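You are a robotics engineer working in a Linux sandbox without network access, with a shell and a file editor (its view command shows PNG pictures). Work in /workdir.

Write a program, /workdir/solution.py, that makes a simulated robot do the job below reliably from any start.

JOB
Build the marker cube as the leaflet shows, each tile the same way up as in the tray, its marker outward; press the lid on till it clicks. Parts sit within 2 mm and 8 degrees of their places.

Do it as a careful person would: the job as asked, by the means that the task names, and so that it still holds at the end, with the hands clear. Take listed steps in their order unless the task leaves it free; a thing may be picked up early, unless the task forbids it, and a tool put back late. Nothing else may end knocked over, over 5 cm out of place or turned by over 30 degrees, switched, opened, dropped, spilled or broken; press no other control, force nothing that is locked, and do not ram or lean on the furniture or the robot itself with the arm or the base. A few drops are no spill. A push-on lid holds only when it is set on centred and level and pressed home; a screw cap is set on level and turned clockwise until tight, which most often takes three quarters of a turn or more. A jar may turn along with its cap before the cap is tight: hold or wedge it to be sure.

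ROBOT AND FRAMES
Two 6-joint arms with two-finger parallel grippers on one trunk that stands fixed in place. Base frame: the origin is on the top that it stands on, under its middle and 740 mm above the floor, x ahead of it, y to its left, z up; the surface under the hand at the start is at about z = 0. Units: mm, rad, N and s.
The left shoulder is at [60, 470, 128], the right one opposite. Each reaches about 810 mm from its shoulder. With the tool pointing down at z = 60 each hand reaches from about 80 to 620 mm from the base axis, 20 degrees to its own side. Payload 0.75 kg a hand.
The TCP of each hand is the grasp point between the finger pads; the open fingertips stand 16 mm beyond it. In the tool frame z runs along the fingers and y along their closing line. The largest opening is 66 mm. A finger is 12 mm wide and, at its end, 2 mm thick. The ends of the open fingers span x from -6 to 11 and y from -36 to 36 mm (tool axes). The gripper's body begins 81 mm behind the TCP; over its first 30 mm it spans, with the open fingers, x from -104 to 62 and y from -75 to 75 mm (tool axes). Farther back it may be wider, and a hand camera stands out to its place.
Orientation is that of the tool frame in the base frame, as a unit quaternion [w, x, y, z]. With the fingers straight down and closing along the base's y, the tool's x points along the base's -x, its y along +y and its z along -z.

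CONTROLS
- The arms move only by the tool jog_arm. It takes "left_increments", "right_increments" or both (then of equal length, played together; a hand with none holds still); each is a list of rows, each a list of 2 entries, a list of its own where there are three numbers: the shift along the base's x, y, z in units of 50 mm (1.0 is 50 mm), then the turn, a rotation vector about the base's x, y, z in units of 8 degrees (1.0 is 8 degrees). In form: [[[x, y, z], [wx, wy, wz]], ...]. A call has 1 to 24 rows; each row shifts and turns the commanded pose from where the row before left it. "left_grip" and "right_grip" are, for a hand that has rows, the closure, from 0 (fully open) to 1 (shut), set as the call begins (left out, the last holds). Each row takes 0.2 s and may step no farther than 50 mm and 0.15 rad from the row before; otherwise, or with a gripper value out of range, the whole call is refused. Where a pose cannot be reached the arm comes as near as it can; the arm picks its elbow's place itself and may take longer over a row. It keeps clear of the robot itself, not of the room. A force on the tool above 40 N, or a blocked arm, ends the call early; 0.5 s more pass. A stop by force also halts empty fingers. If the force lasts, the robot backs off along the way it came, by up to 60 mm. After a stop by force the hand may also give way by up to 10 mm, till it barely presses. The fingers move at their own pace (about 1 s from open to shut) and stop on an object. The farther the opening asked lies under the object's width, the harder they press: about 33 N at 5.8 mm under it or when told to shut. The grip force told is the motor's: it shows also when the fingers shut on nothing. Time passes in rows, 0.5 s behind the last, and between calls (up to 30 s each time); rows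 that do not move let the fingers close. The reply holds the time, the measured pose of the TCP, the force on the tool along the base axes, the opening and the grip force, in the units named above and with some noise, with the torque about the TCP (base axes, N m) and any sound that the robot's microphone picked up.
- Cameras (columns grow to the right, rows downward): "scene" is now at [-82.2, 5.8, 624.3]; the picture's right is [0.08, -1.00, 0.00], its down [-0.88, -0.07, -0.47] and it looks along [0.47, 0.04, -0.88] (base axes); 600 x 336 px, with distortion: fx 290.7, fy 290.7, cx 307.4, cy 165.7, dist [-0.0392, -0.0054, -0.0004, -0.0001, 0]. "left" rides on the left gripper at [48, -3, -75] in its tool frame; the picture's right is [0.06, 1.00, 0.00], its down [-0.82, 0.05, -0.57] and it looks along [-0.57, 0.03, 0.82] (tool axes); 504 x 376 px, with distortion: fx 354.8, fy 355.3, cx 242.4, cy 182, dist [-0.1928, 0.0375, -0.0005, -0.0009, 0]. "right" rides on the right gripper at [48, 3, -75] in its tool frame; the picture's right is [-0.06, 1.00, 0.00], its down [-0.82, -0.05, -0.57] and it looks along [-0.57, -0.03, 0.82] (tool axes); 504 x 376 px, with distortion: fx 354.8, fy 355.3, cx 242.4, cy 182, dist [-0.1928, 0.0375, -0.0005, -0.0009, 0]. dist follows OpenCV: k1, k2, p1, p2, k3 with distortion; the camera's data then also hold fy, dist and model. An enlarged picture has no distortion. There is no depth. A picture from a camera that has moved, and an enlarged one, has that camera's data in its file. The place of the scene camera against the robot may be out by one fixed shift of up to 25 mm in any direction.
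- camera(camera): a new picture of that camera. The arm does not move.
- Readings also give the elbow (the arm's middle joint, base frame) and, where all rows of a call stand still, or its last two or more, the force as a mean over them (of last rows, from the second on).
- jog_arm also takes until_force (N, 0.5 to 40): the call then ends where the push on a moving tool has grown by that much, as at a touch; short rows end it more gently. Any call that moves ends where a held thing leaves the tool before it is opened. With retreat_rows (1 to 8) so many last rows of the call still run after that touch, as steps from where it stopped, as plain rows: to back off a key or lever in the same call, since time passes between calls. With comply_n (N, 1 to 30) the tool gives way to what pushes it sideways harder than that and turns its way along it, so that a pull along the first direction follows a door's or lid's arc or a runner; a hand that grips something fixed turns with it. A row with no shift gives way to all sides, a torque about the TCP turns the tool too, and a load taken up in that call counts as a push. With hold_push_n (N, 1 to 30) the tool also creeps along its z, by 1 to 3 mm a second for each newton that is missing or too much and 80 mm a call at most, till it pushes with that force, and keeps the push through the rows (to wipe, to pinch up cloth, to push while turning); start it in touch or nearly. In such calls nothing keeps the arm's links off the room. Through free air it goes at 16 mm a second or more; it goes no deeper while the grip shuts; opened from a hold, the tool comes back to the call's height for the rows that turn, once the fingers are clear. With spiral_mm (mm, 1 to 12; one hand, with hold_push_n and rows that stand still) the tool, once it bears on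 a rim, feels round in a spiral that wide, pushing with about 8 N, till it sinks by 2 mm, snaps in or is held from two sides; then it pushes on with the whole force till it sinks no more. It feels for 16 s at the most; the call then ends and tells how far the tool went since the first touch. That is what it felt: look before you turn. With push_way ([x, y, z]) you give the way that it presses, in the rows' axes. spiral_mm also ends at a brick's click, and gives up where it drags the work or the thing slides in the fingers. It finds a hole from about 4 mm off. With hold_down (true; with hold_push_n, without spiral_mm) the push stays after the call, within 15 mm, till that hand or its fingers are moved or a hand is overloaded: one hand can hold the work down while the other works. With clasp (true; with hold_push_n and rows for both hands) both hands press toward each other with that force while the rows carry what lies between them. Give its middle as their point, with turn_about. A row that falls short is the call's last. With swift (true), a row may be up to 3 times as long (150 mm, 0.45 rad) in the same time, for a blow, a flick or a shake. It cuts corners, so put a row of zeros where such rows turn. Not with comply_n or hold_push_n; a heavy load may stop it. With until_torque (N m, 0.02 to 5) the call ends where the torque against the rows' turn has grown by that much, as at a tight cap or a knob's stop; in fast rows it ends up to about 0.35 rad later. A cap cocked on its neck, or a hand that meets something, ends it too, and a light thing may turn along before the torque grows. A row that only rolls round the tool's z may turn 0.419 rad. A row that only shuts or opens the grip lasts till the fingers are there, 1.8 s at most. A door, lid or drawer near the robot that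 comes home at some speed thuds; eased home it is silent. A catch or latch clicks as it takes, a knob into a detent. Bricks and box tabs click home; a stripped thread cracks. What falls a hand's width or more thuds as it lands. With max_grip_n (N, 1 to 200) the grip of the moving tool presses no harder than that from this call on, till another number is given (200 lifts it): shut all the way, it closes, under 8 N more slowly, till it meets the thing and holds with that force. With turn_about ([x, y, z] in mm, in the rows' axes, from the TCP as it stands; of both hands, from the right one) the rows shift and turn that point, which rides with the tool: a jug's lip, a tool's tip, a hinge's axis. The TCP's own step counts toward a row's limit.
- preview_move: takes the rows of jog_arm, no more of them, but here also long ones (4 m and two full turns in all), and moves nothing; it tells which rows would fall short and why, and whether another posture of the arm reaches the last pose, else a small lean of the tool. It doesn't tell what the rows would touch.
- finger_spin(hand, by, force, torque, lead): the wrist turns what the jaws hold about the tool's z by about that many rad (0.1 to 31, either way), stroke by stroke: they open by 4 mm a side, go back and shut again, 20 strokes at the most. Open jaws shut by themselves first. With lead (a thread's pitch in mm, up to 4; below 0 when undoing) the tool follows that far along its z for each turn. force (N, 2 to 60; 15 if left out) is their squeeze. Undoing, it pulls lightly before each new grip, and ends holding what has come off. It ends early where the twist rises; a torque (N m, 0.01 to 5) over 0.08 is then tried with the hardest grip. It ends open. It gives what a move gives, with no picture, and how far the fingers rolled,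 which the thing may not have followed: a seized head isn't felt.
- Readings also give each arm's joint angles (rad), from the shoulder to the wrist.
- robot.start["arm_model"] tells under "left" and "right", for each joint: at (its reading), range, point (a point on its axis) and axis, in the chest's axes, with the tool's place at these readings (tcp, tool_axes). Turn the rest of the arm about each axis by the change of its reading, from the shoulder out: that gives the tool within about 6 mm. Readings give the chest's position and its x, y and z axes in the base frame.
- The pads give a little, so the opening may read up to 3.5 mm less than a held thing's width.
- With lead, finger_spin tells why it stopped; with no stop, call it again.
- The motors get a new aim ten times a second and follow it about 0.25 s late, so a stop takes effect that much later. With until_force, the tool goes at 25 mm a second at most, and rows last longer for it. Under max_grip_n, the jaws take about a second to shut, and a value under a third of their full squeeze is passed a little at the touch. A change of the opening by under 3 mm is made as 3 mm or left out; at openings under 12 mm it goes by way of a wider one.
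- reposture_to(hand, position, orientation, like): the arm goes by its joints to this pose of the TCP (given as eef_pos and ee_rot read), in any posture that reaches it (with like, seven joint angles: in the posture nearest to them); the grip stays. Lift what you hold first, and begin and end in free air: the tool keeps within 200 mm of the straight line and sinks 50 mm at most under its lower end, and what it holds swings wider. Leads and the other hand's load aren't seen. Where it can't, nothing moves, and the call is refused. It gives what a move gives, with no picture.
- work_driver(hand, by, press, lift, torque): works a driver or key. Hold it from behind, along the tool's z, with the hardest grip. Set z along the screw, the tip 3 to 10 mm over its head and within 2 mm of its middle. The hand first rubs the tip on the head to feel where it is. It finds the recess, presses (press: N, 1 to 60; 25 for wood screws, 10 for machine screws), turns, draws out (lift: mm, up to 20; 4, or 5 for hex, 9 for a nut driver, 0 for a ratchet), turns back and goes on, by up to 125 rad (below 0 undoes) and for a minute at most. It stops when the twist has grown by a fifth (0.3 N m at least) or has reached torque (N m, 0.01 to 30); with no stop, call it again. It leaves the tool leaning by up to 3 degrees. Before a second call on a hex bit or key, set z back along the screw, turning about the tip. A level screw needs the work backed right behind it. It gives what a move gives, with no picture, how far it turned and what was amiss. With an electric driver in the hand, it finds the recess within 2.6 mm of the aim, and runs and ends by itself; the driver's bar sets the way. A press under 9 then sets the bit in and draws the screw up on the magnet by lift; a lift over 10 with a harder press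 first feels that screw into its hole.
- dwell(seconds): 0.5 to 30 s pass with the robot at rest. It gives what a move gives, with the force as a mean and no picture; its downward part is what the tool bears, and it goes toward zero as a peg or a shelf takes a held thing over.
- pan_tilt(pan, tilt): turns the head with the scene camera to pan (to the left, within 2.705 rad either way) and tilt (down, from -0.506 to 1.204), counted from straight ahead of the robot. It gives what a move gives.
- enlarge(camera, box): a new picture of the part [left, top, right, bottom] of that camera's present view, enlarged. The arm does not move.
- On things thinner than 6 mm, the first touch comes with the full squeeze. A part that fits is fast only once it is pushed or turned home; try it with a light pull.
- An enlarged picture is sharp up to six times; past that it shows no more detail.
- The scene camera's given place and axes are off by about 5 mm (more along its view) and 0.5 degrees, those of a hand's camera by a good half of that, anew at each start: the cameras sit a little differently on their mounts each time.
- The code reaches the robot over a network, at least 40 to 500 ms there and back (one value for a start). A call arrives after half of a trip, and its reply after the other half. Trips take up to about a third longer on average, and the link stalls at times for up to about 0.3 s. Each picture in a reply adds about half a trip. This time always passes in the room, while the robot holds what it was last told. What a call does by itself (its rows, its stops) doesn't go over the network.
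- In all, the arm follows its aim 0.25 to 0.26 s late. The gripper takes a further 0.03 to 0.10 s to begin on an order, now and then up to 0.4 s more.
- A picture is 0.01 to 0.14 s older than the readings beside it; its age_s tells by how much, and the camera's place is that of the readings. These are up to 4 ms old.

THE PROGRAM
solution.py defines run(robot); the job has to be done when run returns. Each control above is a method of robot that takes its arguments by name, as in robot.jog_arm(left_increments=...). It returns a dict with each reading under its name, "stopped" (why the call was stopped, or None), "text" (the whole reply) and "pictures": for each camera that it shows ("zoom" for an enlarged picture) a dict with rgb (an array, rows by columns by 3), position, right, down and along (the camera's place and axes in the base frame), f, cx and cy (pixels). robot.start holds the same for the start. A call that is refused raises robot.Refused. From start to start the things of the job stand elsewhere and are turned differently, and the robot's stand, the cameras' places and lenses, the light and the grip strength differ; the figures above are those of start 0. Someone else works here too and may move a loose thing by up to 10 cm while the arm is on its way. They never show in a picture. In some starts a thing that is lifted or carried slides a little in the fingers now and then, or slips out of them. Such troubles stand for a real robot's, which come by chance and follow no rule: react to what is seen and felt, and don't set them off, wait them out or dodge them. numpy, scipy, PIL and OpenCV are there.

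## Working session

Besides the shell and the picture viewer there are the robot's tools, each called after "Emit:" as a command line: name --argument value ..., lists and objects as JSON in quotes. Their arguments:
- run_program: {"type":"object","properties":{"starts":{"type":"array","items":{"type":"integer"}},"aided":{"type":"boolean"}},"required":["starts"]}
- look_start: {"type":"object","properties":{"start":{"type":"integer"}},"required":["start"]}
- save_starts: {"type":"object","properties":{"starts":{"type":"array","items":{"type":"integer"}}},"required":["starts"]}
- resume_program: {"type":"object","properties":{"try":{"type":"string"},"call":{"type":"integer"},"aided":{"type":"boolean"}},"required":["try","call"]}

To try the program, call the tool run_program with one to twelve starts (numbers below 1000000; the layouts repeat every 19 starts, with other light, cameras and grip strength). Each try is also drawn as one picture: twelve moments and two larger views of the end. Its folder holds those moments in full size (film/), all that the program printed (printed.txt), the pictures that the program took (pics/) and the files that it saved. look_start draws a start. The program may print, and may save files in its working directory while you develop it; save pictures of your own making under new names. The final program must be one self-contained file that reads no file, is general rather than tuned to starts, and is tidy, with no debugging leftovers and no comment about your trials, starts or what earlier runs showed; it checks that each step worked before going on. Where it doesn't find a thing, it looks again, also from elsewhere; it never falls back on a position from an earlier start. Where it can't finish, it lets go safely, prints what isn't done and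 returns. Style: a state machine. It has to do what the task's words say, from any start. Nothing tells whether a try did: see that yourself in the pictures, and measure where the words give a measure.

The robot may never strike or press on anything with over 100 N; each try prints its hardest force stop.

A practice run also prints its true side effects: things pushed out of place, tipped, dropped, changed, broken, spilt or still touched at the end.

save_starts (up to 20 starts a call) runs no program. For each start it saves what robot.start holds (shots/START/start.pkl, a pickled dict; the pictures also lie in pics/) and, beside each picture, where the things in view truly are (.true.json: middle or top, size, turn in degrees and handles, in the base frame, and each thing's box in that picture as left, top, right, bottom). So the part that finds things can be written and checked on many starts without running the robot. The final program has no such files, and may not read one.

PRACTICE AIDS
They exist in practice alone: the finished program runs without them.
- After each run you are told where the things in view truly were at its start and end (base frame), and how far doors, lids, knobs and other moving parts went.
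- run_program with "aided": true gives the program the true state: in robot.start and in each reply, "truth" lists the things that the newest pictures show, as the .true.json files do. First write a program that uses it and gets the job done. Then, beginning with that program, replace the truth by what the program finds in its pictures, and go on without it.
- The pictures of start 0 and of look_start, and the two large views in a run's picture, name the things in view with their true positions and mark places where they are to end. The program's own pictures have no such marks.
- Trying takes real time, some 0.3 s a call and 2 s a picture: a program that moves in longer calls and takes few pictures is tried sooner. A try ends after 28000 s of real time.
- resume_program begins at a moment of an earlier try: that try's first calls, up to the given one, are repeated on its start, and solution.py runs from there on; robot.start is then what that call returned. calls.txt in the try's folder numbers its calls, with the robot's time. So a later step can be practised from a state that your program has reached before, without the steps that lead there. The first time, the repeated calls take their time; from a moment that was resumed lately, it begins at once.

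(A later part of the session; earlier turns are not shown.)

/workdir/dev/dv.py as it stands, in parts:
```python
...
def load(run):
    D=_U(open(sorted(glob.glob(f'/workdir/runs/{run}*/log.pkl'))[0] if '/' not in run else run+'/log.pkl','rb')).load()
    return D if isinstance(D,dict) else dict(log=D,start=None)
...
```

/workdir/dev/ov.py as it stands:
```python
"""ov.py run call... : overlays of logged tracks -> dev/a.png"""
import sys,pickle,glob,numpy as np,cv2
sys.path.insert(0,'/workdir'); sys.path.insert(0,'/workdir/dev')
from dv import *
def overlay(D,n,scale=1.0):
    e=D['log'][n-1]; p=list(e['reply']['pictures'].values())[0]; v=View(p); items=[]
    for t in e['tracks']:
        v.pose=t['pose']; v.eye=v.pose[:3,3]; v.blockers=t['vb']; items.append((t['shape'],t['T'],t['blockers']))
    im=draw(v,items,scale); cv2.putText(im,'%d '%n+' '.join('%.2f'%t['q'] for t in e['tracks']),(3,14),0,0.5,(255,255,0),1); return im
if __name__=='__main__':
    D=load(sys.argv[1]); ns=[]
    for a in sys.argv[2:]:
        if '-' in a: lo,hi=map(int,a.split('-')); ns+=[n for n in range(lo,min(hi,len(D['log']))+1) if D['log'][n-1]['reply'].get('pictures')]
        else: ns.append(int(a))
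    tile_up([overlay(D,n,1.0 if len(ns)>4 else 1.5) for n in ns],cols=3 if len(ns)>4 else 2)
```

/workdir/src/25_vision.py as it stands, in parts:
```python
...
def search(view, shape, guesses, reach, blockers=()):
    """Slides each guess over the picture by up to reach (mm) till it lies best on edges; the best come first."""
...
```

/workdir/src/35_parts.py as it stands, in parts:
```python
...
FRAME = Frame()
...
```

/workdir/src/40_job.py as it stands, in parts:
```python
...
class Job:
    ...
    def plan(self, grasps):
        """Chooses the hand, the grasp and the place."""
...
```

Emit:
run_program --starts '[7,8,9,10,11,12]'

```text
start 7: the program ran to its end; ended at 453 s after 320 calls; force stops 0; side effects: none; picture: runs/018_start7/film.png
truly, at the start (base frame, mm): cube frame middle [170.0, -27.0, 25.0], turned -113.0 degrees; brass ballast middle [67.0, 157.0, 11.0], turned 95.0 degrees; rubber damper middle [93.0, 232.0, 9.0], turned -90.0 degrees; motion sensor middle [185.0, 232.0, 9.0], turned -90.0 degrees; red marker tile middle [195.0, -153.0, 26.0], turned -88.0 degrees; green marker tile middle [108.0, -240.0, 26.0], turned -88.0 degrees; yellow marker tile middle [198.0, -237.0, 26.0], turned -88.0 degrees; orange marker tile middle [105.0, -156.0, 26.0], turned -88.0 degrees; cube lid middle [185.0, 152.0, 11.0], turned -90.0 degrees; marker cube leaflet middle [416.0, 40.0, 133.0], turned -100.0 degrees; marker tile tray middle [151.0, -197.0, 7.0], turned -88.0 degrees; cube core tray middle [145.0, 190.0, 6.0], turned -90.0 degrees
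truly, at the end (base frame, mm): cube frame middle [171.0, -27.0, 25.0], turned -115.0 degrees; brass ballast middle [171.0, -27.0, 13.0], turned 68.0 degrees; rubber damper middle [171.0, -27.0, 25.0], turned -112.0 degrees; motion sensor middle [171.0, -27.0, 34.0], turned -118.0 degrees; red marker tile middle [149.0, -17.0, 28.0], turned -115.0 degrees; green marker tile middle [161.0, -49.0, 28.0], turned -25.0 degrees; orange marker tile middle [181.0, -6.0, 28.0], turned 155.0 degrees; cube lid middle [171.0, -27.0, 50.0], turned -115.0 degrees; marker tile tray middle [151.0, -197.0, 7.0], turned -88.0 degrees; cube core tray middle [145.0, 190.0, 6.0], turned -90.0 degrees; marker cube leaflet middle [416.0, 40.0, 133.0], turned -100.0 degrees
row 5, 6, 7 (row 5: the arm would meet the robot's body; short by 34.0 mm and 0.087 rad; no clear posture reaches the last pose from here)"]
   [276 preview_move] None ["left hand would fall short: row 4, 5, 6 (row 4: the arm would meet the robot's body; short by 32.0 mm and 0.07 rad; no clear posture reaches the last pose from here)"]
   [277 preview_move] None ["left hand would fall short: row 5, 6, 7 (row 5: the arm would meet the robot's body; short by 50.0 mm and 0.122 rad; no clear posture reaches the last pose from here)"]
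   [278 preview_move] None ["left hand would fall short: row 5, 6, 7 (row 5: the arm would meet the robot's body; short by 34.0 mm and 0.087 rad; no clear posture reaches the last pose from here)"]
   [279 preview_move] None ["left hand would fall short: row 5, 6, 7 (row 5: the arm would meet the robot's body; short by 50.0 mm and 0.122 rad; no clear posture reaches the last pose from here)"]
survey: no hand can bring the lid to its place
279 RECOVER lid t=390
281 SURVEY lid t=397
      283 best_frame [0.57] [ 98.26 397.65   8.69] yaw -126.2 tilt [1.2 2.4]
      283 best_frame [0.59] [173.39 -29.14  12.31] yaw -115.2 tilt [-0.8 -0.3]
      284 recognise [0.97, 0.97, 0.97, 0.96, 0.97] [186.75 149.67  23.54] yaw -90.0 tilt [-0.5 -0.9]
   plan left source [193.2  153.11  10.  ] yaw -90.0 tilt [-0.5 -0.9] tool yaw -0 tip [ -0. -13.  -2.] place yaw -25
285 APPROACH lid t=398
      287 recognise [1.0] [178.96 144.08   9.32] yaw -92.6 tilt [ 0.2 -0.2]
      289 approach Plate q 1.00 [178.53 144.97   9.14] yaw -92.4 tilt [ 0.3 -0.1]
289 GRASP lid t=406
   settle 5 left [ 0.32 -0.4  -0.07]
297 CARRY lid t=418
      299 best_frame [0.89] [160.56 -33.2   -2.96] yaw -117.6 tilt [ 0.1 -0.3]
299 ENGAGE lid t=422
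   301 in frame [-0.92  1.53 12.69] yaw -0.1 tilt [-0.  -0.3] z 62.69 F [1.0, -4.4, 5.6] tip [  0.07 -13.32  -1.88]
   settle 2 left [ 0.28 -0.47  3.49]
   305 in frame [ 0.27 -0.32  0.9 ] yaw 0.1 tilt [0.1 1.2] z 50.90 F [-4.0, 20.0, -0.5] tip [  0.08 -13.34  -1.87]
305 RELEASE lid t=428
   307 in frame [ 0.47 -0.13  0.2 ] yaw -0.0 tilt [-0.3  0.1] z 50.20 F [3.0, -22.1, 2.9] tip [  0.08 -13.34  -1.86]
308 INSPECT lid t=432
      310 INSPECTED q 1.00 colour 1.00 [ 0.6  -0.44 -1.97] yaw 0.1 tilt [1.1 1.1]
310 PRESS lid t=434
   settle 1 left [ 0.79 -1.48  6.03]
   [314 jog_arm] None ['heard: snap']
317 INSPECT lid t=447
      319 INSPECTED q 1.00 colour 1.00 [ 0.46 -0.62 -2.54] yaw 0.2 tilt [0.9 0.9]
319 FINISH  t=449
the cube is built

start 8: the program ran to its end; ended at 432 s after 298 calls; force stops 0; side effects: none; picture: runs/018_start8/film.png
truly, at the start (base frame, mm): cube frame middle [200.0, 42.0, 25.0], turned -76.0 degrees; brass ballast middle [98.0, 50.0, 7.0], turned -73.0 degrees; rubber damper middle [93.0, 232.0, 9.0], turned -90.0 degrees; motion sensor middle [185.0, 232.0, 9.0], turned -90.0 degrees; red marker tile middle [190.0, -148.0, 26.0], turned -90.0 degrees; green marker tile middle [100.0, -232.0, 26.0], turned -90.0 degrees; yellow marker tile middle [190.0, -232.0, 26.0], turned -90.0 degrees; orange marker tile middle [100.0, -148.0, 26.0], turned -90.0 degrees; cube lid middle [95.0, 153.0, 11.0], turned -18.0 degrees; marker cube leaflet middle [443.0, 88.0, 133.0], turned -90.0 degrees; cube core tray middle [145.0, 190.0, 6.0], turned -90.0 degrees; marker tile tray middle [145.0, -190.0, 7.0], turned -90.0 degrees
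truly, at the end (base frame, mm): cube frame middle [197.0, 39.0, 25.0], turned -75.0 degrees; brass ballast middle [197.0, 39.0, 13.0], turned -66.0 degrees; rubber damper middle [198.0, 39.0, 25.0], turned -59.0 degrees; motion sensor middle [198.0, 39.0, 34.0], turned -75.0 degrees; red marker tile middle [174.0, 33.0, 28.0], turned -75.0 degrees; green marker tile middle [204.0, 16.0, 28.0], turned 15.0 degrees; orange marker tile middle [191.0, 62.0, 28.0], turned -165.0 degrees; cube lid middle [197.0, 39.0, 50.0], turned -75.0 degrees; marker tile tray middle [145.0, -191.0, 7.0], turned -90.0 degrees; cube core tray middle [145.0, 190.0, 6.0], turned -90.0 degrees; marker cube leaflet middle [443.0, 88.0, 133.0], turned -90.0 degrees
3, 0.77] [  96.53 -141.5    17.86] yaw -90.0 tilt [0. 0.]
   plan right source [ 101.12 -144.91    4.  ] yaw -90.0 tilt [0. 0.] tool yaw -0 tip [ 0.  0. 32.] place yaw -75
243 APPROACH orange tile t=343
      245 recognise [0.88] [ 102.75 -152.13    3.54] yaw -89.5 tilt [-0.4 -0.2]
      247 approach Plate q 1.00 [ 102.27 -152.23    4.68] yaw -89.4 tilt [-0.1 -0.6]
247 GRASP orange tile t=351
   settle 1 left [ 0.05 -0.19 -0.7 ]
251 CARRY orange tile t=358
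      253 best_frame [0.72] [202.24  37.91  -0.15] yaw -74.3 tilt [ 0.1 -0.5]
253 ENGAGE orange tile t=363
   255 in frame [-0.78 -0.47 48.82] yaw -0.1 tilt [0.3 0.1] z 54.82 F [5.7, 19.8, 3.7] tip [ 0.01 -0.31 31.24]
   settle 0 left [0.57 0.65 4.83]
   257 in frame [ 0.21 -0.1  35.09] yaw -0.2 tilt [ 1.6 -0.4] z 41.09 F [-5.4, -21.7, -2.4] tip [ 0.01 -0.28 31.23]
257 RELEASE orange tile t=367
   259 in frame [ 0.35 -0.19 13.65] yaw 0.1 tilt [-0.1 -0.2] z 19.65 F [4.7, 24.8, 2.9] tip [ 0.01 -0.38 31.5 ]
260 INSPECT orange tile t=372
      262 INSPECTED q 1.00 colour 1.00 [-0.43 -0.31  1.19] yaw -0.2 tilt [ 0.  -0.1]
262 SURVEY lid t=374
      264 best_frame [0.6] [193.99  47.5   13.89] yaw -74.4 tilt [ 0.  -0.4]
      265 recognise [1.0, 1.0, 1.0, 1.0, 1.0] [ 92.24 160.91  21.79] yaw -17.7 tilt [ 0.6 -0.3]
   plan left source [ 95.95 164.12  10.  ] yaw -17.7 tilt [ 0.6 -0.3] tool yaw 72 tip [ -0. -13.  -2.] place yaw 16
266 APPROACH lid t=378
      268 recognise [1.0] [ 90.03 152.52   9.43] yaw -19.6 tilt [-0.2 -0.3]
      270 approach Plate q 1.00 [ 88.95 152.8    9.98] yaw -19.7 tilt [-0.1 -0.2]
270 GRASP lid t=388
   settle 2 left [-0.22  0.95 -0.22]
275 CARRY lid t=396
      277 best_frame [0.88] [191.76  39.54  -2.05] yaw -76.2 tilt [ 0.  -0.3]
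277 ENGAGE lid t=400
   279 in frame [-0.23  1.41 10.98] yaw -0.3 tilt [-0.1  0.2] z 60.98 F [1.5, -2.4, 5.3] tip [  0.15 -13.02  -1.6 ]
   settle 2 left [-0.09 -0.75  4.77]
   283 in frame [-0.18 -0.08  2.73] yaw -0.2 tilt [-0.2  1.5] z 52.73 F [-2.2, 9.4, 2.0] tip [  0.15 -13.04  -1.59]
283 RELEASE lid t=407
   285 in frame [-0.15 -0.22  1.31] yaw -0.2 tilt [0.2 0.1] z 51.31 F [3.2, -13.1, 4.9] tip [  0.16 -13.03  -1.6 ]
286 INSPECT lid t=411
      288 INSPECTED q 1.00 colour 1.00 [ 0.21 -0.43  0.11] yaw -0.0 tilt [0.4 0.5]
288 PRESS lid t=413
   settle 1 left [ 0.58 -0.62  5.16]
   [292 jog_arm] None ['heard: snap']
295 INSPECT lid t=427
      297 INSPECTED q 1.00 colour 1.00 [ 0.07 -0.3  -0.85] yaw -0.1 tilt [0.1 0.2]
297 FINISH  t=428
the cube is built

start 9: the program ran to its end; ended at 325 s after 253 calls; force stops 0; side effects: none; picture: runs/018_start9/film.png
truly, at the start (base frame, mm): cube frame middle [145.0, 28.0, 25.0], turned -117.0 degrees; brass ballast middle [133.0, 190.0, 11.0], turned 99.0 degrees; rubber damper middle [93.0, 282.0, 9.0], turned -90.0 degrees; motion sensor middle [185.0, 282.0, 9.0], turned -90.0 degrees; red marker tile middle [190.0, -98.0, 26.0], turned -90.0 degrees; green marker tile middle [100.0, -182.0, 26.0], turned -90.0 degrees; yellow marker tile middle [190.0, -182.0, 26.0], turned -90.0 degrees; orange marker tile middle [100.0, -98.0, 26.0], turned -90.0 degrees; cube lid middle [205.0, 194.0, 11.0], turned -19.0 degrees; marker cube leaflet middle [454.0, 64.0, 133.0], turned -70.0 degrees; marker tile tray middle [145.0, -140.0, 7.0], turned -90.0 degrees; cube core tray middle [145.0, 240.0, 6.0], turned -90.0 degrees
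truly, at the end (base frame, mm): cube frame middle [144.0, 28.0, 25.0], turned -115.0 degrees; brass ballast middle [144.0, 28.0, 13.0], turned 65.0 degrees; rubber damper middle [144.0, 28.0, 25.0], turned -126.0 degrees; red marker tile middle [122.0, 38.0, 28.0], turned -115.0 degrees; cube lid middle [144.0, 28.0, 50.0], turned -115.0 degrees; cube core tray middle [145.0, 240.0, 6.0], turned -90.0 degrees; marker tile tray middle [145.0, -141.0, 7.0], turned -90.0 degrees; marker cube leaflet middle [454.0, 64.0, 133.0], turned -70.0 degrees
e [0.92] [104.64 -98.96   2.42] yaw -87.8 tilt [-0.1 -0.4]
      191 approach Plate q 1.00 [104.94 -99.57   2.94] yaw -87.8 tilt [-0.  -0.7]
191 GRASP orange tile t=238
   settle 4 left [-0.15 -0.86 -0.11]
198 CARRY orange tile t=247
      201 best_frame [0.69] [149.37  28.04  -2.13] yaw -113.7 tilt [ 0.2 -0. ]
201 ENGAGE orange tile t=256
   203 in frame [-0.12  0.4  47.91] yaw -0.2 tilt [0.4 0. ] z 53.91 F [0.8, 1.9, 4.9] tip [ 0.01  0.33 38.85]
   settle 4 left [-0.09  0.14  3.03]
   209 in frame [ 0.02  0.14 43.6 ] yaw 0.1 tilt [0.4 0.1] z 49.60 F [-2.8, -15.3, 1.2] tip [ 0.01  0.38 38.79]
   211 in frame [-0.45  0.07 34.48] yaw 0.1 tilt [0.3 0.5] z 40.48 F [-2.9, -12.2, -0.9] tip [ 0.    0.44 38.78]
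211 RELEASE orange tile t=265
   213 in frame [ 0.37 -0.27  6.23] yaw 0.0 tilt [-0.5 -0. ] z 12.23 F [2.2, 9.3, 8.3] tip [-0.    0.38 38.85]
214 INSPECT orange tile t=270
      216 INSPECTED q 1.00 colour 1.00 [ 0.24 -0.23  0.74] yaw 0.1 tilt [ 0.1 -0. ]
216 SURVEY lid t=271
      219 best_frame [0.55] [141.16  20.91  12.84] yaw -116.1 tilt [-0.2  0.3]
      220 recognise [1.0, 1.0, 1.0, 1.0, 1.0] [203.14 185.92  27.28] yaw -19.1 tilt [ 0.5 -0.2]
   plan left source [211.9  191.41  10.  ] yaw -19.1 tilt [ 0.5 -0.2] tool yaw 71 tip [ -0. -13.  -2.] place yaw -26
221 APPROACH lid t=280
      223 recognise [1.0] [196.59 180.89   7.82] yaw -24.4 tilt [ 0.2 -0.2]
      225 approach Plate q 1.00 [196.11 181.51   7.9 ] yaw -24.4 tilt [ 0.2 -0.1]
225 GRASP lid t=287
   settle 1 left [ 0.38 -0.04 -0.24]
229 CARRY lid t=293
      231 best_frame [0.77] [126.23  18.53  -5.26] yaw -121.3 tilt [ 0.5 -0.3]
231 ENGAGE lid t=297
   233 in frame [-0.57 -0.05 13.69] yaw 0.1 tilt [-0.  0.] z 63.69 F [0.6, -4.0, 4.7] tip [  0.15 -13.01  -1.82]
   settle 1 left [0.26 0.   2.51]
   236 in frame [-0.06  0.14  5.08] yaw -0.2 tilt [-0.6  0.9] z 55.08 F [0.1, -0.4, 4.4] tip [  0.17 -13.04  -1.79]
   238 in frame [-0.19 -0.22  1.27] yaw -0.0 tilt [-0.3  1.3] z 51.27 F [-0.4, 1.8, 4.7] tip [  0.16 -13.05  -1.79]
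238 RELEASE lid t=303
   240 in frame [-0.28 -0.21  0.76] yaw -0.1 tilt [-0.4 -0.1] z 50.76 F [1.8, -15.3, 3.2] tip [  0.17 -13.04  -1.8 ]
241 INSPECT lid t=306
      243 INSPECTED q 1.00 colour 1.00 [ 0.44 -0.3   0.33] yaw -0.1 tilt [ 0.2 -0.1]
243 PRESS lid t=308
   settle 1 left [ 1.04 -0.32  5.11]
   [247 jog_arm] None ['heard: snap']
250 INSPECT lid t=320
      252 INSPECTED q 1.00 colour 1.00 [ 0.44 -0.78 -3.23] yaw 0.2 tilt [1.4 1. ]
252 FINISH  t=321
the cube is built

start 10: the program ran to its end; ended at 367 s after 286 calls; force stops 0; side effects: none; picture: runs/018_start10/film.png
truly, at the start (base frame, mm): cube frame middle [192.0, -30.0, 25.0], turned -120.0 degrees; brass ballast middle [87.0, 52.0, 7.0], turned 18.0 degrees; rubber damper middle [98.0, 239.0, 9.0], turned -92.0 degrees; motion sensor middle [190.0, 235.0, 9.0], turned -92.0 degrees; red marker tile middle [208.0, -152.0, 26.0], turned -89.0 degrees; green marker tile middle [119.0, -237.0, 26.0], turned -89.0 degrees; yellow marker tile middle [209.0, -236.0, 26.0], turned -89.0 degrees; orange marker tile middle [118.0, -153.0, 26.0], turned -89.0 degrees; cube lid middle [156.0, 150.0, 11.0], turned 140.0 degrees; marker cube leaflet middle [427.0, 7.0, 133.0], turned -92.0 degrees; cube core tray middle [148.0, 195.0, 6.0], turned -92.0 degrees; marker tile tray middle [164.0, -194.0, 7.0], turned -89.0 degrees
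truly, at the end (base frame, mm): cube frame middle [193.0, -26.0, 25.0], turned -119.0 degrees; brass ballast middle [193.0, -26.0, 13.0], turned -13.0 degrees; rubber damper middle [193.0, -26.0, 25.0], turned -133.0 degrees; motion sensor middle [193.0, -26.0, 34.0], turned -138.0 degrees; red marker tile middle [172.0, -15.0, 28.0], turned -119.0 degrees; green marker tile middle [181.0, -47.0, 28.0], turned -29.0 degrees; yellow marker tile middle [214.0, -38.0, 28.0], turned 61.0 degrees; orange marker tile middle [204.0, -6.0, 28.0], turned 151.0 degrees; cube lid middle [156.0, 150.0, 11.0], turned 140.0 degrees; marker tile tray middle [164.0, -195.0, 7.0], turned -89.0 degrees; cube core tray middle [148.0, 195.0, 6.0], turned -92.0 degrees; marker cube leaflet middle [427.0, 7.0, 133.0], turned -92.0 degrees
8] yaw -89.7 tilt [ 0.5 -0.2]
   plan right source [ 113.02 -151.08    4.  ] yaw -89.7 tilt [ 0.5 -0.2] tool yaw -180 tip [ 0.  0. 32.] place yaw 61
188 APPROACH orange tile t=230
      191 recognise [0.96] [ 127.74 -159.87    7.25] yaw -82.3 tilt [-0.3 -0.7]
      193 approach Plate q 0.99 [ 128.09 -158.17    8.42] yaw -82.3 tilt [-0.2  0. ]
193 GRASP orange tile t=240
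   settle 1 left [-0.44  0.32  0.68]
197 CARRY orange tile t=247
      199 best_frame [0.82] [194.05 -38.45   4.33] yaw -112.4 tilt [ 0.1 -0.5]
199 ENGAGE orange tile t=252
   201 in frame [-0.59  1.6  48.55] yaw -0.3 tilt [0.1 0.3] z 54.55 F [1.8, 1.2, 5.8] tip [-1.68 -1.02 31.2 ]
   settle 6 left [0.53 0.41 3.73]
   209 in frame [-0.53  0.89 37.1 ] yaw -0.2 tilt [1.5 0.9] z 43.10 F [-3.6, -10.0, 0.5] tip [-1.8  -1.1  30.99]
209 RELEASE orange tile t=262
      211 track_frame Frame q 0.70 [194.97 -37.61   4.37] yaw -112.1 tilt [ 1.1 -0.5]
   211 in frame [-0.55  0.2  15.6 ] yaw -0.5 tilt [1.1 0.4] z 21.60 F [-0.5, 1.9, 5.6] tip [-1.5  -0.42 32.43]
212 INSPECT orange tile t=266
      214 INSPECTED q 0.94 colour 1.00 [0.61 1.77 3.75] yaw -0.1 tilt [0.3 0.1]
214 PRESS orange tile t=267
   settle 2 left [ 0.42 -1.16  1.54]
222 INSPECT orange tile t=279
      224 INSPECTED q 0.94 colour 1.00 [-0.14  1.96  3.92] yaw 0.2 tilt [ 0.5 -0.5]
224 PRESS orange tile t=280
   settle 1 left [-0.34  0.39  4.95]
231 INSPECT orange tile t=291
      233 INSPECTED q 0.94 colour 1.00 [0.57 1.53 3.59] yaw -0.0 tilt [-0.   0.1]
233 PRESS orange tile t=292
   settle 1 left [-1.    1.11  4.22]
240 INSPECT orange tile t=303
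      242 INSPECTED q 0.94 colour 1.00 [1.   1.63 3.71] yaw 0.1 tilt [ 0.2 -0.4]
242 PRESS orange tile t=305
   settle 1 left [0.26 0.58 4.16]
249 INSPECT orange tile t=316
      251 INSPECTED q 0.94 colour 1.00 [0.75 1.63 3.33] yaw -0.0 tilt [-0.3 -0.1]
251 PRESS orange tile t=317
   settle 1 left [ 0.44 -0.71  2.38]
258 INSPECT orange tile t=328
      260 INSPECTED q 0.89 colour 1.00 [0.82 1.85 3.67] yaw 0.0 tilt [ 0.4 -0. ]
260 PRESS orange tile t=329
   settle 1 left [-0.33 -0.45  3.8 ]
267 INSPECT orange tile t=340
      269 INSPECTED q 0.85 colour 1.00 [-0.54  2.04  3.49] yaw 0.0 tilt [ 0.1 -0.3]
269 PRESS orange tile t=341
   settle 1 left [-0.77  1.05  4.31]
276 INSPECT orange tile t=352
      278 INSPECTED q 0.85 colour 1.00 [-0.49  1.97  3.59] yaw 0.1 tilt [ 0.  -0.2]
278 PRESS orange tile t=353
   settle 1 left [0.52 1.17 4.86]
285 FINISH orange tile t=364
not fitted: orange tile, lid

start 11: the program ran to its end; ended at 410 s after 307 calls; force stops 0; side effects: none; picture: runs/018_start11/film.png
truly, at the start (base frame, mm): cube frame middle [211.0, 3.0, 25.0], turned -75.0 degrees; brass ballast middle [90.0, -22.0, 7.0], turned 57.0 degrees; rubber damper middle [95.0, 238.0, 9.0], turned -92.0 degrees; motion sensor middle [187.0, 234.0, 9.0], turned -92.0 degrees; red marker tile middle [205.0, -141.0, 26.0], turned -89.0 degrees; green marker tile middle [116.0, -226.0, 26.0], turned -89.0 degrees; yellow marker tile middle [206.0, -225.0, 26.0], turned -89.0 degrees; orange marker tile middle [115.0, -142.0, 26.0], turned -89.0 degrees; cube lid middle [118.0, 135.0, 11.0], turned 88.0 degrees; marker cube leaflet middle [463.0, 28.0, 133.0], turned -93.0 degrees; marker tile tray middle [160.0, -184.0, 7.0], turned -89.0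 degrees; cube core tray middle [145.0, 194.0, 6.0], turned -92.0 degrees
truly, at the end (base frame, mm): cube frame middle [208.0, 10.0, 25.0], turned -73.0 degrees; brass ballast middle [209.0, 10.0, 13.0], turned 65.0 degrees; rubber damper middle [208.0, 10.0, 25.0], turned -70.0 degrees; motion sensor middle [208.0, 10.0, 34.0], turned -75.0 degrees; red marker tile middle [186.0, 3.0, 28.0], turned -73.0 degrees; green marker tile middle [216.0, -13.0, 28.0], turned 17.0 degrees; yellow marker tile middle [232.0, 17.0, 28.0], turned 107.0 degrees; orange marker tile middle [202.0, 33.0, 28.0], turned -163.0 degrees; cube lid middle [117.0, 137.0, 11.0], turned 88.0 degrees; cube core tray middle [145.0, 193.0, 6.0], turned -92.0 degrees; marker tile tray middle [160.0, -185.0, 7.0], turned -89.0 degrees; marker cube leaflet middle [463.0, 28.0, 133.0], turned -93.0 degrees
.27  1.86]
   settle 7 left [ 0.28 -0.12  3.22]
      264 track_frame Frame q 0.50 [211.03   5.3    1.49] yaw -74.3 tilt [-0.9  2. ]
engage: the frame is not where it was
264 RECOVER lid t=339
265 SURVEY lid t=340
      268 best_frame [0.65] [210.91   4.48   6.3 ] yaw -74.8 tilt [ 0.9 -0.4]
   plan left source [120.16 135.46  11.82] yaw 88.4 tilt [-0.3  0. ] tool yaw -1 tip [-0.17 12.29  1.86] place yaw -165
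269 CARRY lid t=347
      272 best_frame [0.68] [213.31   5.86   0.05] yaw -74.6 tilt [-0.4 -0.6]
272 ENGAGE lid t=354
      274 track_frame Frame q 0.61 [213.     5.88   0.04] yaw -74.7 tilt [-0.4 -0.4]
   274 in frame [ 0.52 -0.64 11.4 ] yaw -0.3 tilt [0.3 0.2] z 61.40 F [7.3, -16.2, 1.0] tip [-0.17 12.33  1.83]
   settle 3 left [-0.16 -0.71  3.59]
      279 track_frame Frame q 0.55 [212.87   5.87   5.52] yaw -74.7 tilt [-0.3 -0.5]
   279 in frame [-0.28  0.26 -2.78] yaw -0.2 tilt [0.2 0.9] z 47.22 F [-5.2, 9.7, -0.5] tip [-0.19 12.39  1.84]
279 RELEASE lid t=360
      281 track_frame Frame q 0.22 [213.29   6.51  11.99] yaw -75.7 tilt [ 0.6 -1.5]
release: the frame is not where it was
281 RECOVER lid t=362
282 SURVEY lid t=363
      285 best_frame [0.57] [ 96.9  393.23   6.32] yaw -134.6 tilt [4.8 1.8]
      285 best_frame [0.67] [210.56   6.23   6.14] yaw -74.5 tilt [ 1.  -0.4]
   plan left source [120.16 135.46  11.82] yaw 88.4 tilt [-0.3  0. ] tool yaw -2 tip [-0.17 12.4   1.82] place yaw -164
286 CARRY lid t=369
      289 best_frame [0.63] [210.83   6.95   1.06] yaw -74.2 tilt [-1.   1.8]
289 ENGAGE lid t=377
      291 track_frame Frame q 0.52 [210.81   7.21   1.6 ] yaw -74.2 tilt [-0.8  2.2]
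engage: the frame is not where it was
291 RECOVER lid t=378
292 SURVEY lid t=380
      295 best_frame [0.51] [ 96.92 392.98   6.3 ] yaw -134.2 tilt [4.2 1.9]
      295 best_frame [0.66] [210.38   6.2    6.55] yaw -74.5 tilt [ 0.9 -0.5]
   plan left source [120.16 135.46  11.82] yaw 88.4 tilt [-0.3  0. ] tool yaw -1 tip [-0.17 12.46  1.8 ] place yaw -165
296 CARRY lid t=386
      299 best_frame [0.7] [213.06   7.81   0.07] yaw -74.3 tilt [-0.1 -0.6]
299 ENGAGE lid t=394
      301 track_frame Frame q 0.57 [212.86   7.75   0.32] yaw -74.2 tilt [-0.2 -0.6]
   301 in frame [ 1.2   0.3  13.38] yaw -0.2 tilt [ 0.2 -0.1] z 63.38 F [5.0, -14.8, 2.3] tip [-0.17 12.54  1.75]
   settle 0 left [ 0.56 -1.05  5.89]
      303 track_frame Frame q 0.48 [212.88   7.62   5.36] yaw -74.0 tilt [-0.3 -0.6]
engage: the frame is not where it was
303 FINISH lid t=397
not fitted: lid

start 12: the program ran to its end; ended at 346 s after 284 calls; force stops 0; side effects: none; picture: runs/018_start12/film.png
truly, at the start (base frame, mm): cube frame middle [185.0, -18.0, 25.0], turned -95.0 degrees; brass ballast middle [116.0, 26.0, 7.0], turned -99.0 degrees; rubber damper middle [96.0, 234.0, 9.0], turned -92.0 degrees; motion sensor middle [188.0, 231.0, 9.0], turned -92.0 degrees; red marker tile middle [190.0, -148.0, 26.0], turned -90.0 degrees; green marker tile middle [100.0, -232.0, 26.0], turned -90.0 degrees; yellow marker tile middle [190.0, -232.0, 26.0], turned -90.0 degrees; orange marker tile middle [100.0, -148.0, 26.0], turned -90.0 degrees; cube lid middle [185.0, 151.0, 11.0], turned -92.0 degrees; marker cube leaflet middle [451.0, 59.0, 133.0], turned -87.0 degrees; marker tile tray middle [145.0, -190.0, 7.0], turned -90.0 degrees; cube core tray middle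 [147.0, 190.0, 6.0], turned -92.0 degrees
truly, at the end (base frame, mm): cube frame middle [185.0, -14.0, 25.0], turned -96.0 degrees; brass ballast middle [185.0, -14.0, 13.0], turned -99.0 degrees; rubber damper middle [186.0, -14.0, 25.0], turned -104.0 degrees; motion sensor middle [186.0, -14.0, 34.0], turned -94.0 degrees; red marker tile middle [162.0, -11.0, 28.0], turned -96.0 degrees; green marker tile middle [183.0, -37.0, 28.0], turned -6.0 degrees; yellow marker tile middle [209.0, -16.0, 28.0], turned 84.0 degrees; orange marker tile middle [188.0, 10.0, 28.0], turned 174.0 degrees; cube lid middle [185.0, 151.0, 11.0], turned -92.0 degrees; marker tile tray middle [145.0, -190.0, 7.0], turned -90.0 degrees; cube core tray middle [147.0, 190.0, 6.0], turned -92.0 degrees; marker cube leaflet middle [451.0, 59.0, 133.0], turned -87.0 degrees
    193 recognise [0.82, 0.83, 0.82, 0.83, 0.82] [ 105.74 -148.88   19.18] yaw -90.4 tilt [-0.5 -0.3]
   plan right source [ 111.01 -152.81    4.  ] yaw -90.4 tilt [-0.5 -0.3] tool yaw 180 tip [ 0.  0. 32.] place yaw 84
194 APPROACH orange tile t=223
      197 recognise [1.0] [  94.88 -152.4     0.44] yaw -96.1 tilt [-0.   0.3]
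      199 approach Plate q 1.00 [  95.23 -153.16    0.89] yaw -96.0 tilt [-0.3 -0. ]
199 GRASP orange tile t=234
   settle 1 left [0.38 0.21 0.74]
203 CARRY orange tile t=239
      205 best_frame [0.88] [182.1  -17.9   -3.05] yaw -102.2 tilt [-0.3  0.1]
205 ENGAGE orange tile t=245
   207 in frame [-1.42 -0.31 48.4 ] yaw -0.2 tilt [-0.3 -0.2] z 54.40 F [-4.5, -15.7, -0.3] tip [-0.65 -0.34 31.09]
   settle 1 left [-0.3   0.6   4.25]
   210 in frame [ 0.33  0.83 38.28] yaw -0.3 tilt [0.9 0.2] z 44.28 F [-4.1, -13.9, -1.5] tip [-0.75 -0.41 30.91]
210 RELEASE orange tile t=249
   212 in frame [-0.01  0.38 17.15] yaw -0.2 tilt [0.  0.6] z 23.15 F [3.8, 14.0, 14.5] tip [-0.67 -0.33 31.12]
213 INSPECT orange tile t=253
      215 INSPECTED q 0.89 colour 1.00 [-0.63  1.76  3.66] yaw 0.1 tilt [ 0.1 -0.4]
215 PRESS orange tile t=254
   settle 0 left [ 0.83 -0.09  3.64]
221 INSPECT orange tile t=263
      223 INSPECTED q 0.89 colour 1.00 [-0.63  1.88  3.69] yaw 0.0 tilt [ 0.1 -0.3]
223 PRESS orange tile t=264
   settle 1 left [0.24 0.08 4.12]
230 INSPECT orange tile t=274
      232 INSPECTED q 0.89 colour 1.00 [-0.71  1.87  3.77] yaw 0.1 tilt [ 0.2 -0.3]
232 PRESS orange tile t=276
   settle 1 left [0.44 1.02 4.22]
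239 INSPECT orange tile t=286
      241 INSPECTED q 0.89 colour 1.00 [-0.72  1.9   3.76] yaw 0.1 tilt [ 0.2 -0.3]
241 PRESS orange tile t=287
   settle 1 left [-0.04 -0.11  4.6 ]
248 INSPECT orange tile t=297
      250 INSPECTED q 0.89 colour 1.00 [-0.65  2.    3.76] yaw 0.1 tilt [ 0.3 -0.4]
250 PRESS orange tile t=299
   settle 1 left [-0.11  0.15  3.79]
257 INSPECT orange tile t=309
      259 INSPECTED q 0.89 colour 1.00 [-0.81  2.06  3.79] yaw 0.0 tilt [ 0.3 -0.2]
259 PRESS orange tile t=310
   settle 1 left [0.51 0.44 5.03]
266 INSPECT orange tile t=320
      268 INSPECTED q 0.89 colour 1.00 [-0.66  2.06  3.79] yaw 0.1 tilt [ 0.3 -0.4]
268 PRESS orange tile t=322
   settle 1 left [-0.28  0.05  2.64]
275 INSPECT orange tile t=332
      277 INSPECTED q 0.89 colour 1.00 [-0.8   1.98  3.64] yaw 0.1 tilt [ 0.2 -0.3]
277 PRESS orange tile t=333
   settle 0 left [0.69 0.95 6.22]
283 FINISH orange tile t=342
not fitted: orange tile, lid
```

```bash
cd /workdir; cat > dev/brief.py <<'E'
"""brief.py RUNPREFIX: condensed printed.txt"""
import sys,glob,re
for d in sorted(glob.glob('/workdir/runs/%s*'%sys.argv[1]),key=lambda p:int(p.split('start')[-1])):
    print('=====',d.split('/')[-1]); prev=0
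    for l in open(d+'/printed.txt'):
        l=l.rstrip()
        if 'preview_move' in l: prev+=1; continue
        m=re.search(r'settle (\d+)',l)
        keep=re.match(r'[a-zA-Z]',l) or l.startswith('   [') or ' track_' in l or 'RECOVER' in l or (m and int(m.group(1))>6) or 'Traceback' in l
        if l.startswith('   plan'): keep=len(sys.argv)>2 or prev; l='   plan(%d refused) '%prev+re.sub(r'tilt \[.*?\]','',l[8:]); prev=0
        if 'SURVEY' in l and len(sys.argv)>2: keep=True
        m=re.search(r'INSPECTED q (\S+) colour (\S+) \[(.*?)\]',l)
        if m:
            e=[float(v) for v in m.group(3).split()]; keep=float(m.group(1))<0.8 or float(m.group(2))<0.9 or max(abs(e[0]),abs(e[1]))>1.2 or e[2]>1.5
        if keep: print(l[:170])
E
python dev/brief.py 018 1 | cut -c1-150 | grep -v "SURVEY"
```

```text
===== 018_start7
   plan(0 refused) left source [ 72.5  158.13   2.  ] yaw 0.0  tool yaw 0 tip [0.  0.  2.5] place yaw -23
   plan(0 refused) left source [ 99.11 235.19   2.  ] yaw -4.0  tool yaw -4 tip [0.  0.  2.5] place yaw -23
   plan(0 refused) left source [193.54 235.44   2.  ] yaw -0.0  tool yaw -0 tip [0.  0.  2.5] place yaw -23
   plan(0 refused) right source [ 203.83 -159.91    4.  ] yaw -88.2  tool yaw 2 tip [ 0.  0. 32.] place yaw -23
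   settle 8 left [0.57 0.57 4.14]
   plan(0 refused) right source [ 114.89 -249.42    4.  ] yaw -88.6  tool yaw 1 tip [ 0.  0. 32.] place yaw 67
   settle 9 left [0.27 0.96 4.05]
survey: no hand can bring the yellow tile to its place
162 RECOVER yellow tile t=232
   plan(0 refused) right source [ 207.41 -246.06    4.  ] yaw -88.0  tool yaw 2 tip [ 0.  0. 32.] place yaw 157
survey: no hand can bring the orange tile to its place
197 RECOVER orange tile t=284
survey: no hand can bring the orange tile to its place
202 RECOVER orange tile t=291
survey: no hand can bring the orange tile to its place
207 RECOVER orange tile t=298
   plan(0 refused) right source [ 111.36 -163.28    4.  ] yaw -88.5  tool yaw -179 tip [ 0.  0. 32.] place yaw 66
      241 INSPECTED q 0.88 colour 1.00 [-0.29  1.84  3.51] yaw 0.2 tilt [-0.  -0.4]
      250 INSPECTED q 0.85 colour 1.00 [0.85 2.26 3.85] yaw 0.1 tilt [ 0.6 -0.3]
survey: no hand can bring the lid to its place
268 RECOVER lid t=381
survey: no hand can bring the lid to its place
279 RECOVER lid t=390
   plan(12 refused) left source [193.2  153.11  10.  ] yaw -90.0  tool yaw -0 tip [ -0. -13.  -2.] place yaw -25
   [314 jog_arm] None ['heard: snap']
the cube is built
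===== 018_start8
   plan(0 refused) left source [97.76 58.6   2.  ] yaw 4.0  tool yaw 4 tip [0.  0.  2.5] place yaw 14
   plan(0 refused) left source [ 93.83 245.38   2.  ] yaw -4.0  tool yaw -4 tip [0.  0.  2.5] place yaw 14
   plan(0 refused) left source [188.47 245.71   2.  ] yaw -0.0  tool yaw -0 tip [0.  0.  2.5] place yaw 14
   plan(0 refused) right source [ 193.62 -143.98    4.  ] yaw -90.0  tool yaw -0 tip [ 0.  0. 32.] place yaw 14
   settle 12 left [ 0.27 -1.27  3.95]
   settle 8 left [0.22 1.16 5.31]
   plan(0 refused) right source [ 101.5  -230.19    4.  ] yaw -90.6  tool yaw -1 tip [ 0.  0. 32.] place yaw 106
   plan(0 refused) right source [ 193.88 -230.33    4.  ] yaw -90.0  tool yaw 0 tip [ 0.  0. 32.] place yaw -165
   settle 10 left [0.19 0.67 4.83]
survey: no hand can bring the orange tile to its place
237 RECOVER orange tile t=335
   plan(0 refused) right source [ 101.12 -144.91    4.  ] yaw -90.0  tool yaw -0 tip [ 0.  0. 32.] place yaw -75
   plan(0 refused) left source [ 95.95 164.12  10.  ] yaw -17.7  tool yaw 72 tip [ -0. -13.  -2.] place yaw 16
   [292 jog_arm] None ['heard: snap']
the cube is built
===== 018_start9
   plan(0 refused) left source [137.93 188.22   2.01] yaw 3.9  tool yaw 4 tip [0.  0.  2.5] place yaw -27
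   plan(0 refused) left source [ 97.32 283.97   2.01] yaw 3.9  tool yaw 4 tip [0.  0.  2.5] place yaw -27
   plan(0 refused) left source [192.58 283.05   2.01] yaw -0.0  tool yaw -0 tip [0.  0.  2.5] place yaw -27
   plan(0 refused) right source [ 192.49 -109.74    4.  ] yaw -90.8  tool yaw -1 tip [ 0.  0. 32.] place yaw -27
   plan(0 refused) right source [  99.13 -194.94    4.  ] yaw -91.6  tool yaw -2 tip [ 0.  0. 32.] place yaw 64
   plan(0 refused) right source [ 191.95 -196.11    4.  ] yaw -90.8  tool yaw -1 tip [ 0.  0. 32.] place yaw 153
   settle 7 left [-0.07  0.13  3.01]
   plan(0 refused) right source [  99.74 -109.58    4.  ] yaw -91.3  tool yaw -1 tip [ 0.  0. 32.] place yaw -116
   plan(0 refused) left source [211.9  191.41  10.  ] yaw -19.1  tool yaw 71 tip [ -0. -13.  -2.] place yaw -26
   [247 jog_arm] None ['heard: snap']
the cube is built
===== 018_start10
   plan(0 refused) left source [80.71 56.91  2.  ] yaw 0.1  tool yaw 0 tip [0.  0.  2.5] place yaw -30
   plan(0 refused) left source [ 94.08 249.63   2.01] yaw 4.0  tool yaw 4 tip [0.  0.  2.5] place yaw -30
   plan(0 refused) left source [188.56 246.02   2.01] yaw 3.9  tool yaw 4 tip [0.  0.  2.5] place yaw -30
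   plan(0 refused) right source [ 204.44 -150.45    4.  ] yaw -89.7  tool yaw 0 tip [ 0.  0. 32.] place yaw -30
   settle 11 left [0.07 0.66 4.35]
   plan(0 refused) right source [ 113.59 -236.03    4.  ] yaw -89.9  tool yaw 0 tip [ 0.  0. 32.] place yaw 60
   plan(0 refused) right source [ 205.   -235.08    4.  ] yaw -89.7  tool yaw 0 tip [ 0.  0. 32.] place yaw 150
   settle 12 left [0.61 1.17 4.31]
   plan(0 refused) right source [ 113.02 -151.08    4.  ] yaw -89.7  tool yaw -180 tip [ 0.  0. 32.] place yaw 61
      211 track_frame Frame q 0.70 [194.97 -37.61   4.37] yaw -112.1 tilt [ 1.1 -0.5]
      214 INSPECTED q 0.94 colour 1.00 [0.61 1.77 3.75] yaw -0.1 tilt [0.3 0.1]
      224 INSPECTED q 0.94 colour 1.00 [-0.14  1.96  3.92] yaw 0.2 tilt [ 0.5 -0.5]
      233 INSPECTED q 0.94 colour 1.00 [0.57 1.53 3.59] yaw -0.0 tilt [-0.   0.1]
      242 INSPECTED q 0.94 colour 1.00 [1.   1.63 3.71] yaw 0.1 tilt [ 0.2 -0.4]
      251 INSPECTED q 0.94 colour 1.00 [0.75 1.63 3.33] yaw -0.0 tilt [-0.3 -0.1]
      260 INSPECTED q 0.89 colour 1.00 [0.82 1.85 3.67] yaw 0.0 tilt [ 0.4 -0. ]
      269 INSPECTED q 0.85 colour 1.00 [-0.54  2.04  3.49] yaw 0.0 tilt [ 0.1 -0.3]
      278 INSPECTED q 0.85 colour 1.00 [-0.49  1.97  3.59] yaw 0.1 tilt [ 0.  -0.2]
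not fitted: orange tile, lid
===== 018_start11
   plan(0 refused) right source [ 91.97 -24.3    2.  ] yaw 4.0  tool yaw 4 tip [0.  0.  2.5] place yaw 15
   plan(0 refused) left source [ 99.33 240.45   2.01] yaw -4.0  tool yaw -4 tip [0.  0.  2.5] place yaw 16
   plan(0 refused) left source [192.95 236.38   2.01] yaw -0.0  tool yaw -0 tip [0.  0.  2.5] place yaw 16
   plan(0 refused) right source [ 207.88 -144.42    4.  ] yaw -89.6  tool yaw 0 tip [ 0.  0. 32.] place yaw 16
   plan(0 refused) right source [ 117.73 -230.      4.  ] yaw -89.7  tool yaw 0 tip [ 0.  0. 32.] place yaw 105
   plan(0 refused) right source [ 208.4  -229.76    4.  ] yaw -89.2  tool yaw 1 tip [ 0.  0. 32.] place yaw -166
   plan(0 refused) right source [ 116.25 -146.86    4.  ] yaw -89.5  tool yaw 0 tip [ 0.  0. 32.] place yaw -76
   plan(0 refused) left source [121.57 135.32  10.  ] yaw 88.3  tool yaw -2 tip [ 0. 13. -2.] place yaw -166
      206 track_frame Frame q 0.56 [212.47   4.74   1.03] yaw -75.7 tilt [0.2 1.3]
      208 track_frame Frame q 0.61 [213.42   4.6    6.19] yaw -75.4 tilt [-0.8 -1.4]
      210 track_frame Frame q 0.52 [214.07   4.15   7.43] yaw -75.3 tilt [-1.1 -2.7]
release: the frame is not where it was
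210 RECOVER lid t=260
   plan(0 refused) left source [120.16 135.46  11.82] yaw 88.4  tool yaw -1 tip [-0.2  11.97  1.33] place yaw -166
      220 track_frame Frame q 0.59 [211.65   5.49   0.95] yaw -76.7 tilt [0.2 1.5]
      223 track_frame Frame q 0.58 [213.26   4.83   6.42] yaw -74.3 tilt [-0.3 -0.4]
      225 track_frame Frame q 0.21 [212.78   4.81  13.19] yaw -76.6 tilt [-0.4 -0.4]
release: the frame is not where it was
225 RECOVER lid t=280
   plan(0 refused) left source [120.16 135.46  11.82] yaw 88.4  tool yaw -1 tip [-0.2  12.1   1.27] place yaw -165
      235 track_frame Frame q 0.51 [211.43   5.58   3.22] yaw -75.0 tilt [-0.5  2.5]
engage: the frame is not where it was
235 RECOVER lid t=297
   plan(0 refused) left source [120.16 135.46  11.82] yaw 88.4  tool yaw -1 tip [-0.2  12.18  1.22] place yaw -165
      245 track_frame Frame q 0.53 [210.71   6.8    1.4 ] yaw -75.4 tilt [0.6 2.4]
engage: the frame is not where it was
245 RECOVER lid t=314
   plan(0 refused) left source [120.16 135.46  11.82] yaw 88.4  tool yaw -1 tip [-0.19 12.2   1.66] place yaw -165
      255 track_frame Frame q 0.62 [210.89   5.64   1.6 ] yaw -74.6 tilt [-0.8  2.2]
   settle 7 left [ 0.28 -0.12  3.22]
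      264 track_frame Frame q 0.50 [211.03   5.3    1.49] yaw -74.3 tilt [-0.9  2. ]
engage: the frame is not where it was
264 RECOVER lid t=339
   plan(0 refused) left source [120.16 135.46  11.82] yaw 88.4  tool yaw -1 tip [-0.17 12.29  1.86] place yaw -165
      274 track_frame Frame q 0.61 [213.     5.88   0.04] yaw -74.7 tilt [-0.4 -0.4]
      279 track_frame Frame q 0.55 [212.87   5.87   5.52] yaw -74.7 tilt [-0.3 -0.5]
      281 track_frame Frame q 0.22 [213.29   6.51  11.99] yaw -75.7 tilt [ 0.6 -1.5]
release: the frame is not where it was
281 RECOVER lid t=362
   plan(0 refused) left source [120.16 135.46  11.82] yaw 88.4  tool yaw -2 tip [-0.17 12.4   1.82] place yaw -164
      291 track_frame Frame q 0.52 [210.81   7.21   1.6 ] yaw -74.2 tilt [-0.8  2.2]
engage: the frame is not where it was
291 RECOVER lid t=378
   plan(0 refused) left source [120.16 135.46  11.82] yaw 88.4  tool yaw -1 tip [-0.17 12.46  1.8 ] place yaw -165
      301 track_frame Frame q 0.57 [212.86   7.75   0.32] yaw -74.2 tilt [-0.2 -0.6]
      303 track_frame Frame q 0.48 [212.88   7.62   5.36] yaw -74.0 tilt [-0.3 -0.6]
engage: the frame is not where it was
not fitted: lid
===== 018_start12
   plan(0 refused) left source [125.76  25.23   2.  ] yaw -5.8  tool yaw -6 tip [0.  0.  2.5] place yaw -5
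   plan(0 refused) left source [106.37 239.05   2.  ] yaw 4.0  tool yaw 4 tip [0.  0.  2.5] place yaw -5
   plan(0 refused) left source [201.05 236.17   2.  ] yaw -4.0  tool yaw -4 tip [0.  0.  2.5] place yaw -5
   plan(0 refused) right source [ 204.4 -153.5    4. ] yaw -90.2  tool yaw -0 tip [ 0.  0. 32.] place yaw -5
   settle 12 left [-0.25  0.99  4.07]
   plan(0 refused) right source [ 111.49 -239.93    4.  ] yaw -91.0  tool yaw -1 tip [ 0.  0. 32.] place yaw 85
   plan(0 refused) right source [ 204.88 -240.3     4.  ] yaw -90.5  tool yaw -1 tip [ 0.  0. 32.] place yaw 175
   plan(0 refused) right source [ 111.01 -152.81    4.  ] yaw -90.4  tool yaw 180 tip [ 0.  0. 32.] place yaw 84
      215 INSPECTED q 0.89 colour 1.00 [-0.63  1.76  3.66] yaw 0.1 tilt [ 0.1 -0.4]
      223 INSPECTED q 0.89 colour 1.00 [-0.63  1.88  3.69] yaw 0.0 tilt [ 0.1 -0.3]
      232 INSPECTED q 0.89 colour 1.00 [-0.71  1.87  3.77] yaw 0.1 tilt [ 0.2 -0.3]
      241 INSPECTED q 0.89 colour 1.00 [-0.72  1.9   3.76] yaw 0.1 tilt [ 0.2 -0.3]
      250 INSPECTED q 0.89 colour 1.00 [-0.65  2.    3.76] yaw 0.1 tilt [ 0.3 -0.4]
      259 INSPECTED q 0.89 colour 1.00 [-0.81  2.06  3.79] yaw 0.0 tilt [ 0.3 -0.2]
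      268 INSPECTED q 0.89 colour 1.00 [-0.66  2.06  3.79] yaw 0.1 tilt [ 0.3 -0.4]
      277 INSPECTED q 0.89 colour 1.00 [-0.8   1.98  3.64] yaw 0.1 tilt [ 0.2 -0.3]
not fitted: orange tile, lid
```

```bash
cd /workdir/dev; python ov.py ../runs/018_start11 200-210 220-225 ; python - <<'E'
from dv import *
D=load('../runs/018_start7')
for i,e in enumerate(D['log']):
    if e['name']=='enlarge' and e['args']['camera']=='scene' and len(e['tracks'])>0 and e['tracks'][0]['shape'] is FRAME: print(i+1,[(round(t['q'],2),t['T'][:3,3].round().tolist()) for t in e['tracks']])
E
```

```text
8 [(0.69, [173.0, -30.0, 12.0]), (0.33, [96.0, 395.0, 11.0]), (0.19, [39.0, 368.0, -4.0])]
35 [(0.34, [94.0, 390.0, 17.0]), (0.68, [172.0, -29.0, 13.0]), (0.23, [40.0, 390.0, 6.0])]
60 [(0.41, [90.0, 391.0, 16.0]), (0.68, [172.0, -29.0, 13.0]), (0.31, [36.0, 382.0, 19.0])]
85 [(0.43, [91.0, 391.0, 17.0]), (0.68, [172.0, -29.0, 13.0]), (0.29, [37.0, 391.0, 6.0])]
119 [(0.4, [91.0, 392.0, 17.0]), (0.33, [39.0, 389.0, 10.0]), (0.64, [173.0, -29.0, 12.0])]
161 [(0.71, [97.0, 399.0, 14.0]), (0.25, [38.0, 387.0, 8.0]), (0.6, [173.0, -29.0, 13.0])]
166 [(0.39, [95.0, 393.0, 5.0]), (0.19, [31.0, 365.0, -7.0]), (0.59, [173.0, -29.0, 13.0])]
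196 [(0.63, [96.0, 395.0, 11.0]), (0.18, [39.0, 369.0, 1.0]), (0.59, [173.0, -30.0, 13.0])]
201 [(0.59, [97.0, 400.0, 10.0]), (0.22, [41.0, 367.0, 1.0]), (0.58, [173.0, -30.0, 13.0])]
206 [(0.83, [99.0, 400.0, 11.0]), (0.2, [38.0, 389.0, 5.0]), (0.6, [173.0, -30.0, 13.0])]
211 [(0.44, [96.0, 394.0, 10.0]), (0.26, [36.0, 375.0, -1.0]), (0.61, [173.0, -30.0, 13.0])]
261 [(0.7, [97.0, 398.0, 14.0]), (0.14, [33.0, 369.0, 5.0]), (0.58, [173.0, -29.0, 13.0])]
272 [(0.59, [96.0, 394.0, 11.0]), (0.14, [29.0, 365.0, 7.0]), (0.58, [174.0, -29.0, 11.0])]
283 [(0.57, [98.0, 398.0, 9.0]), (0.15, [37.0, 386.0, 12.0]), (0.59, [173.0, -29.0, 12.0])]
```

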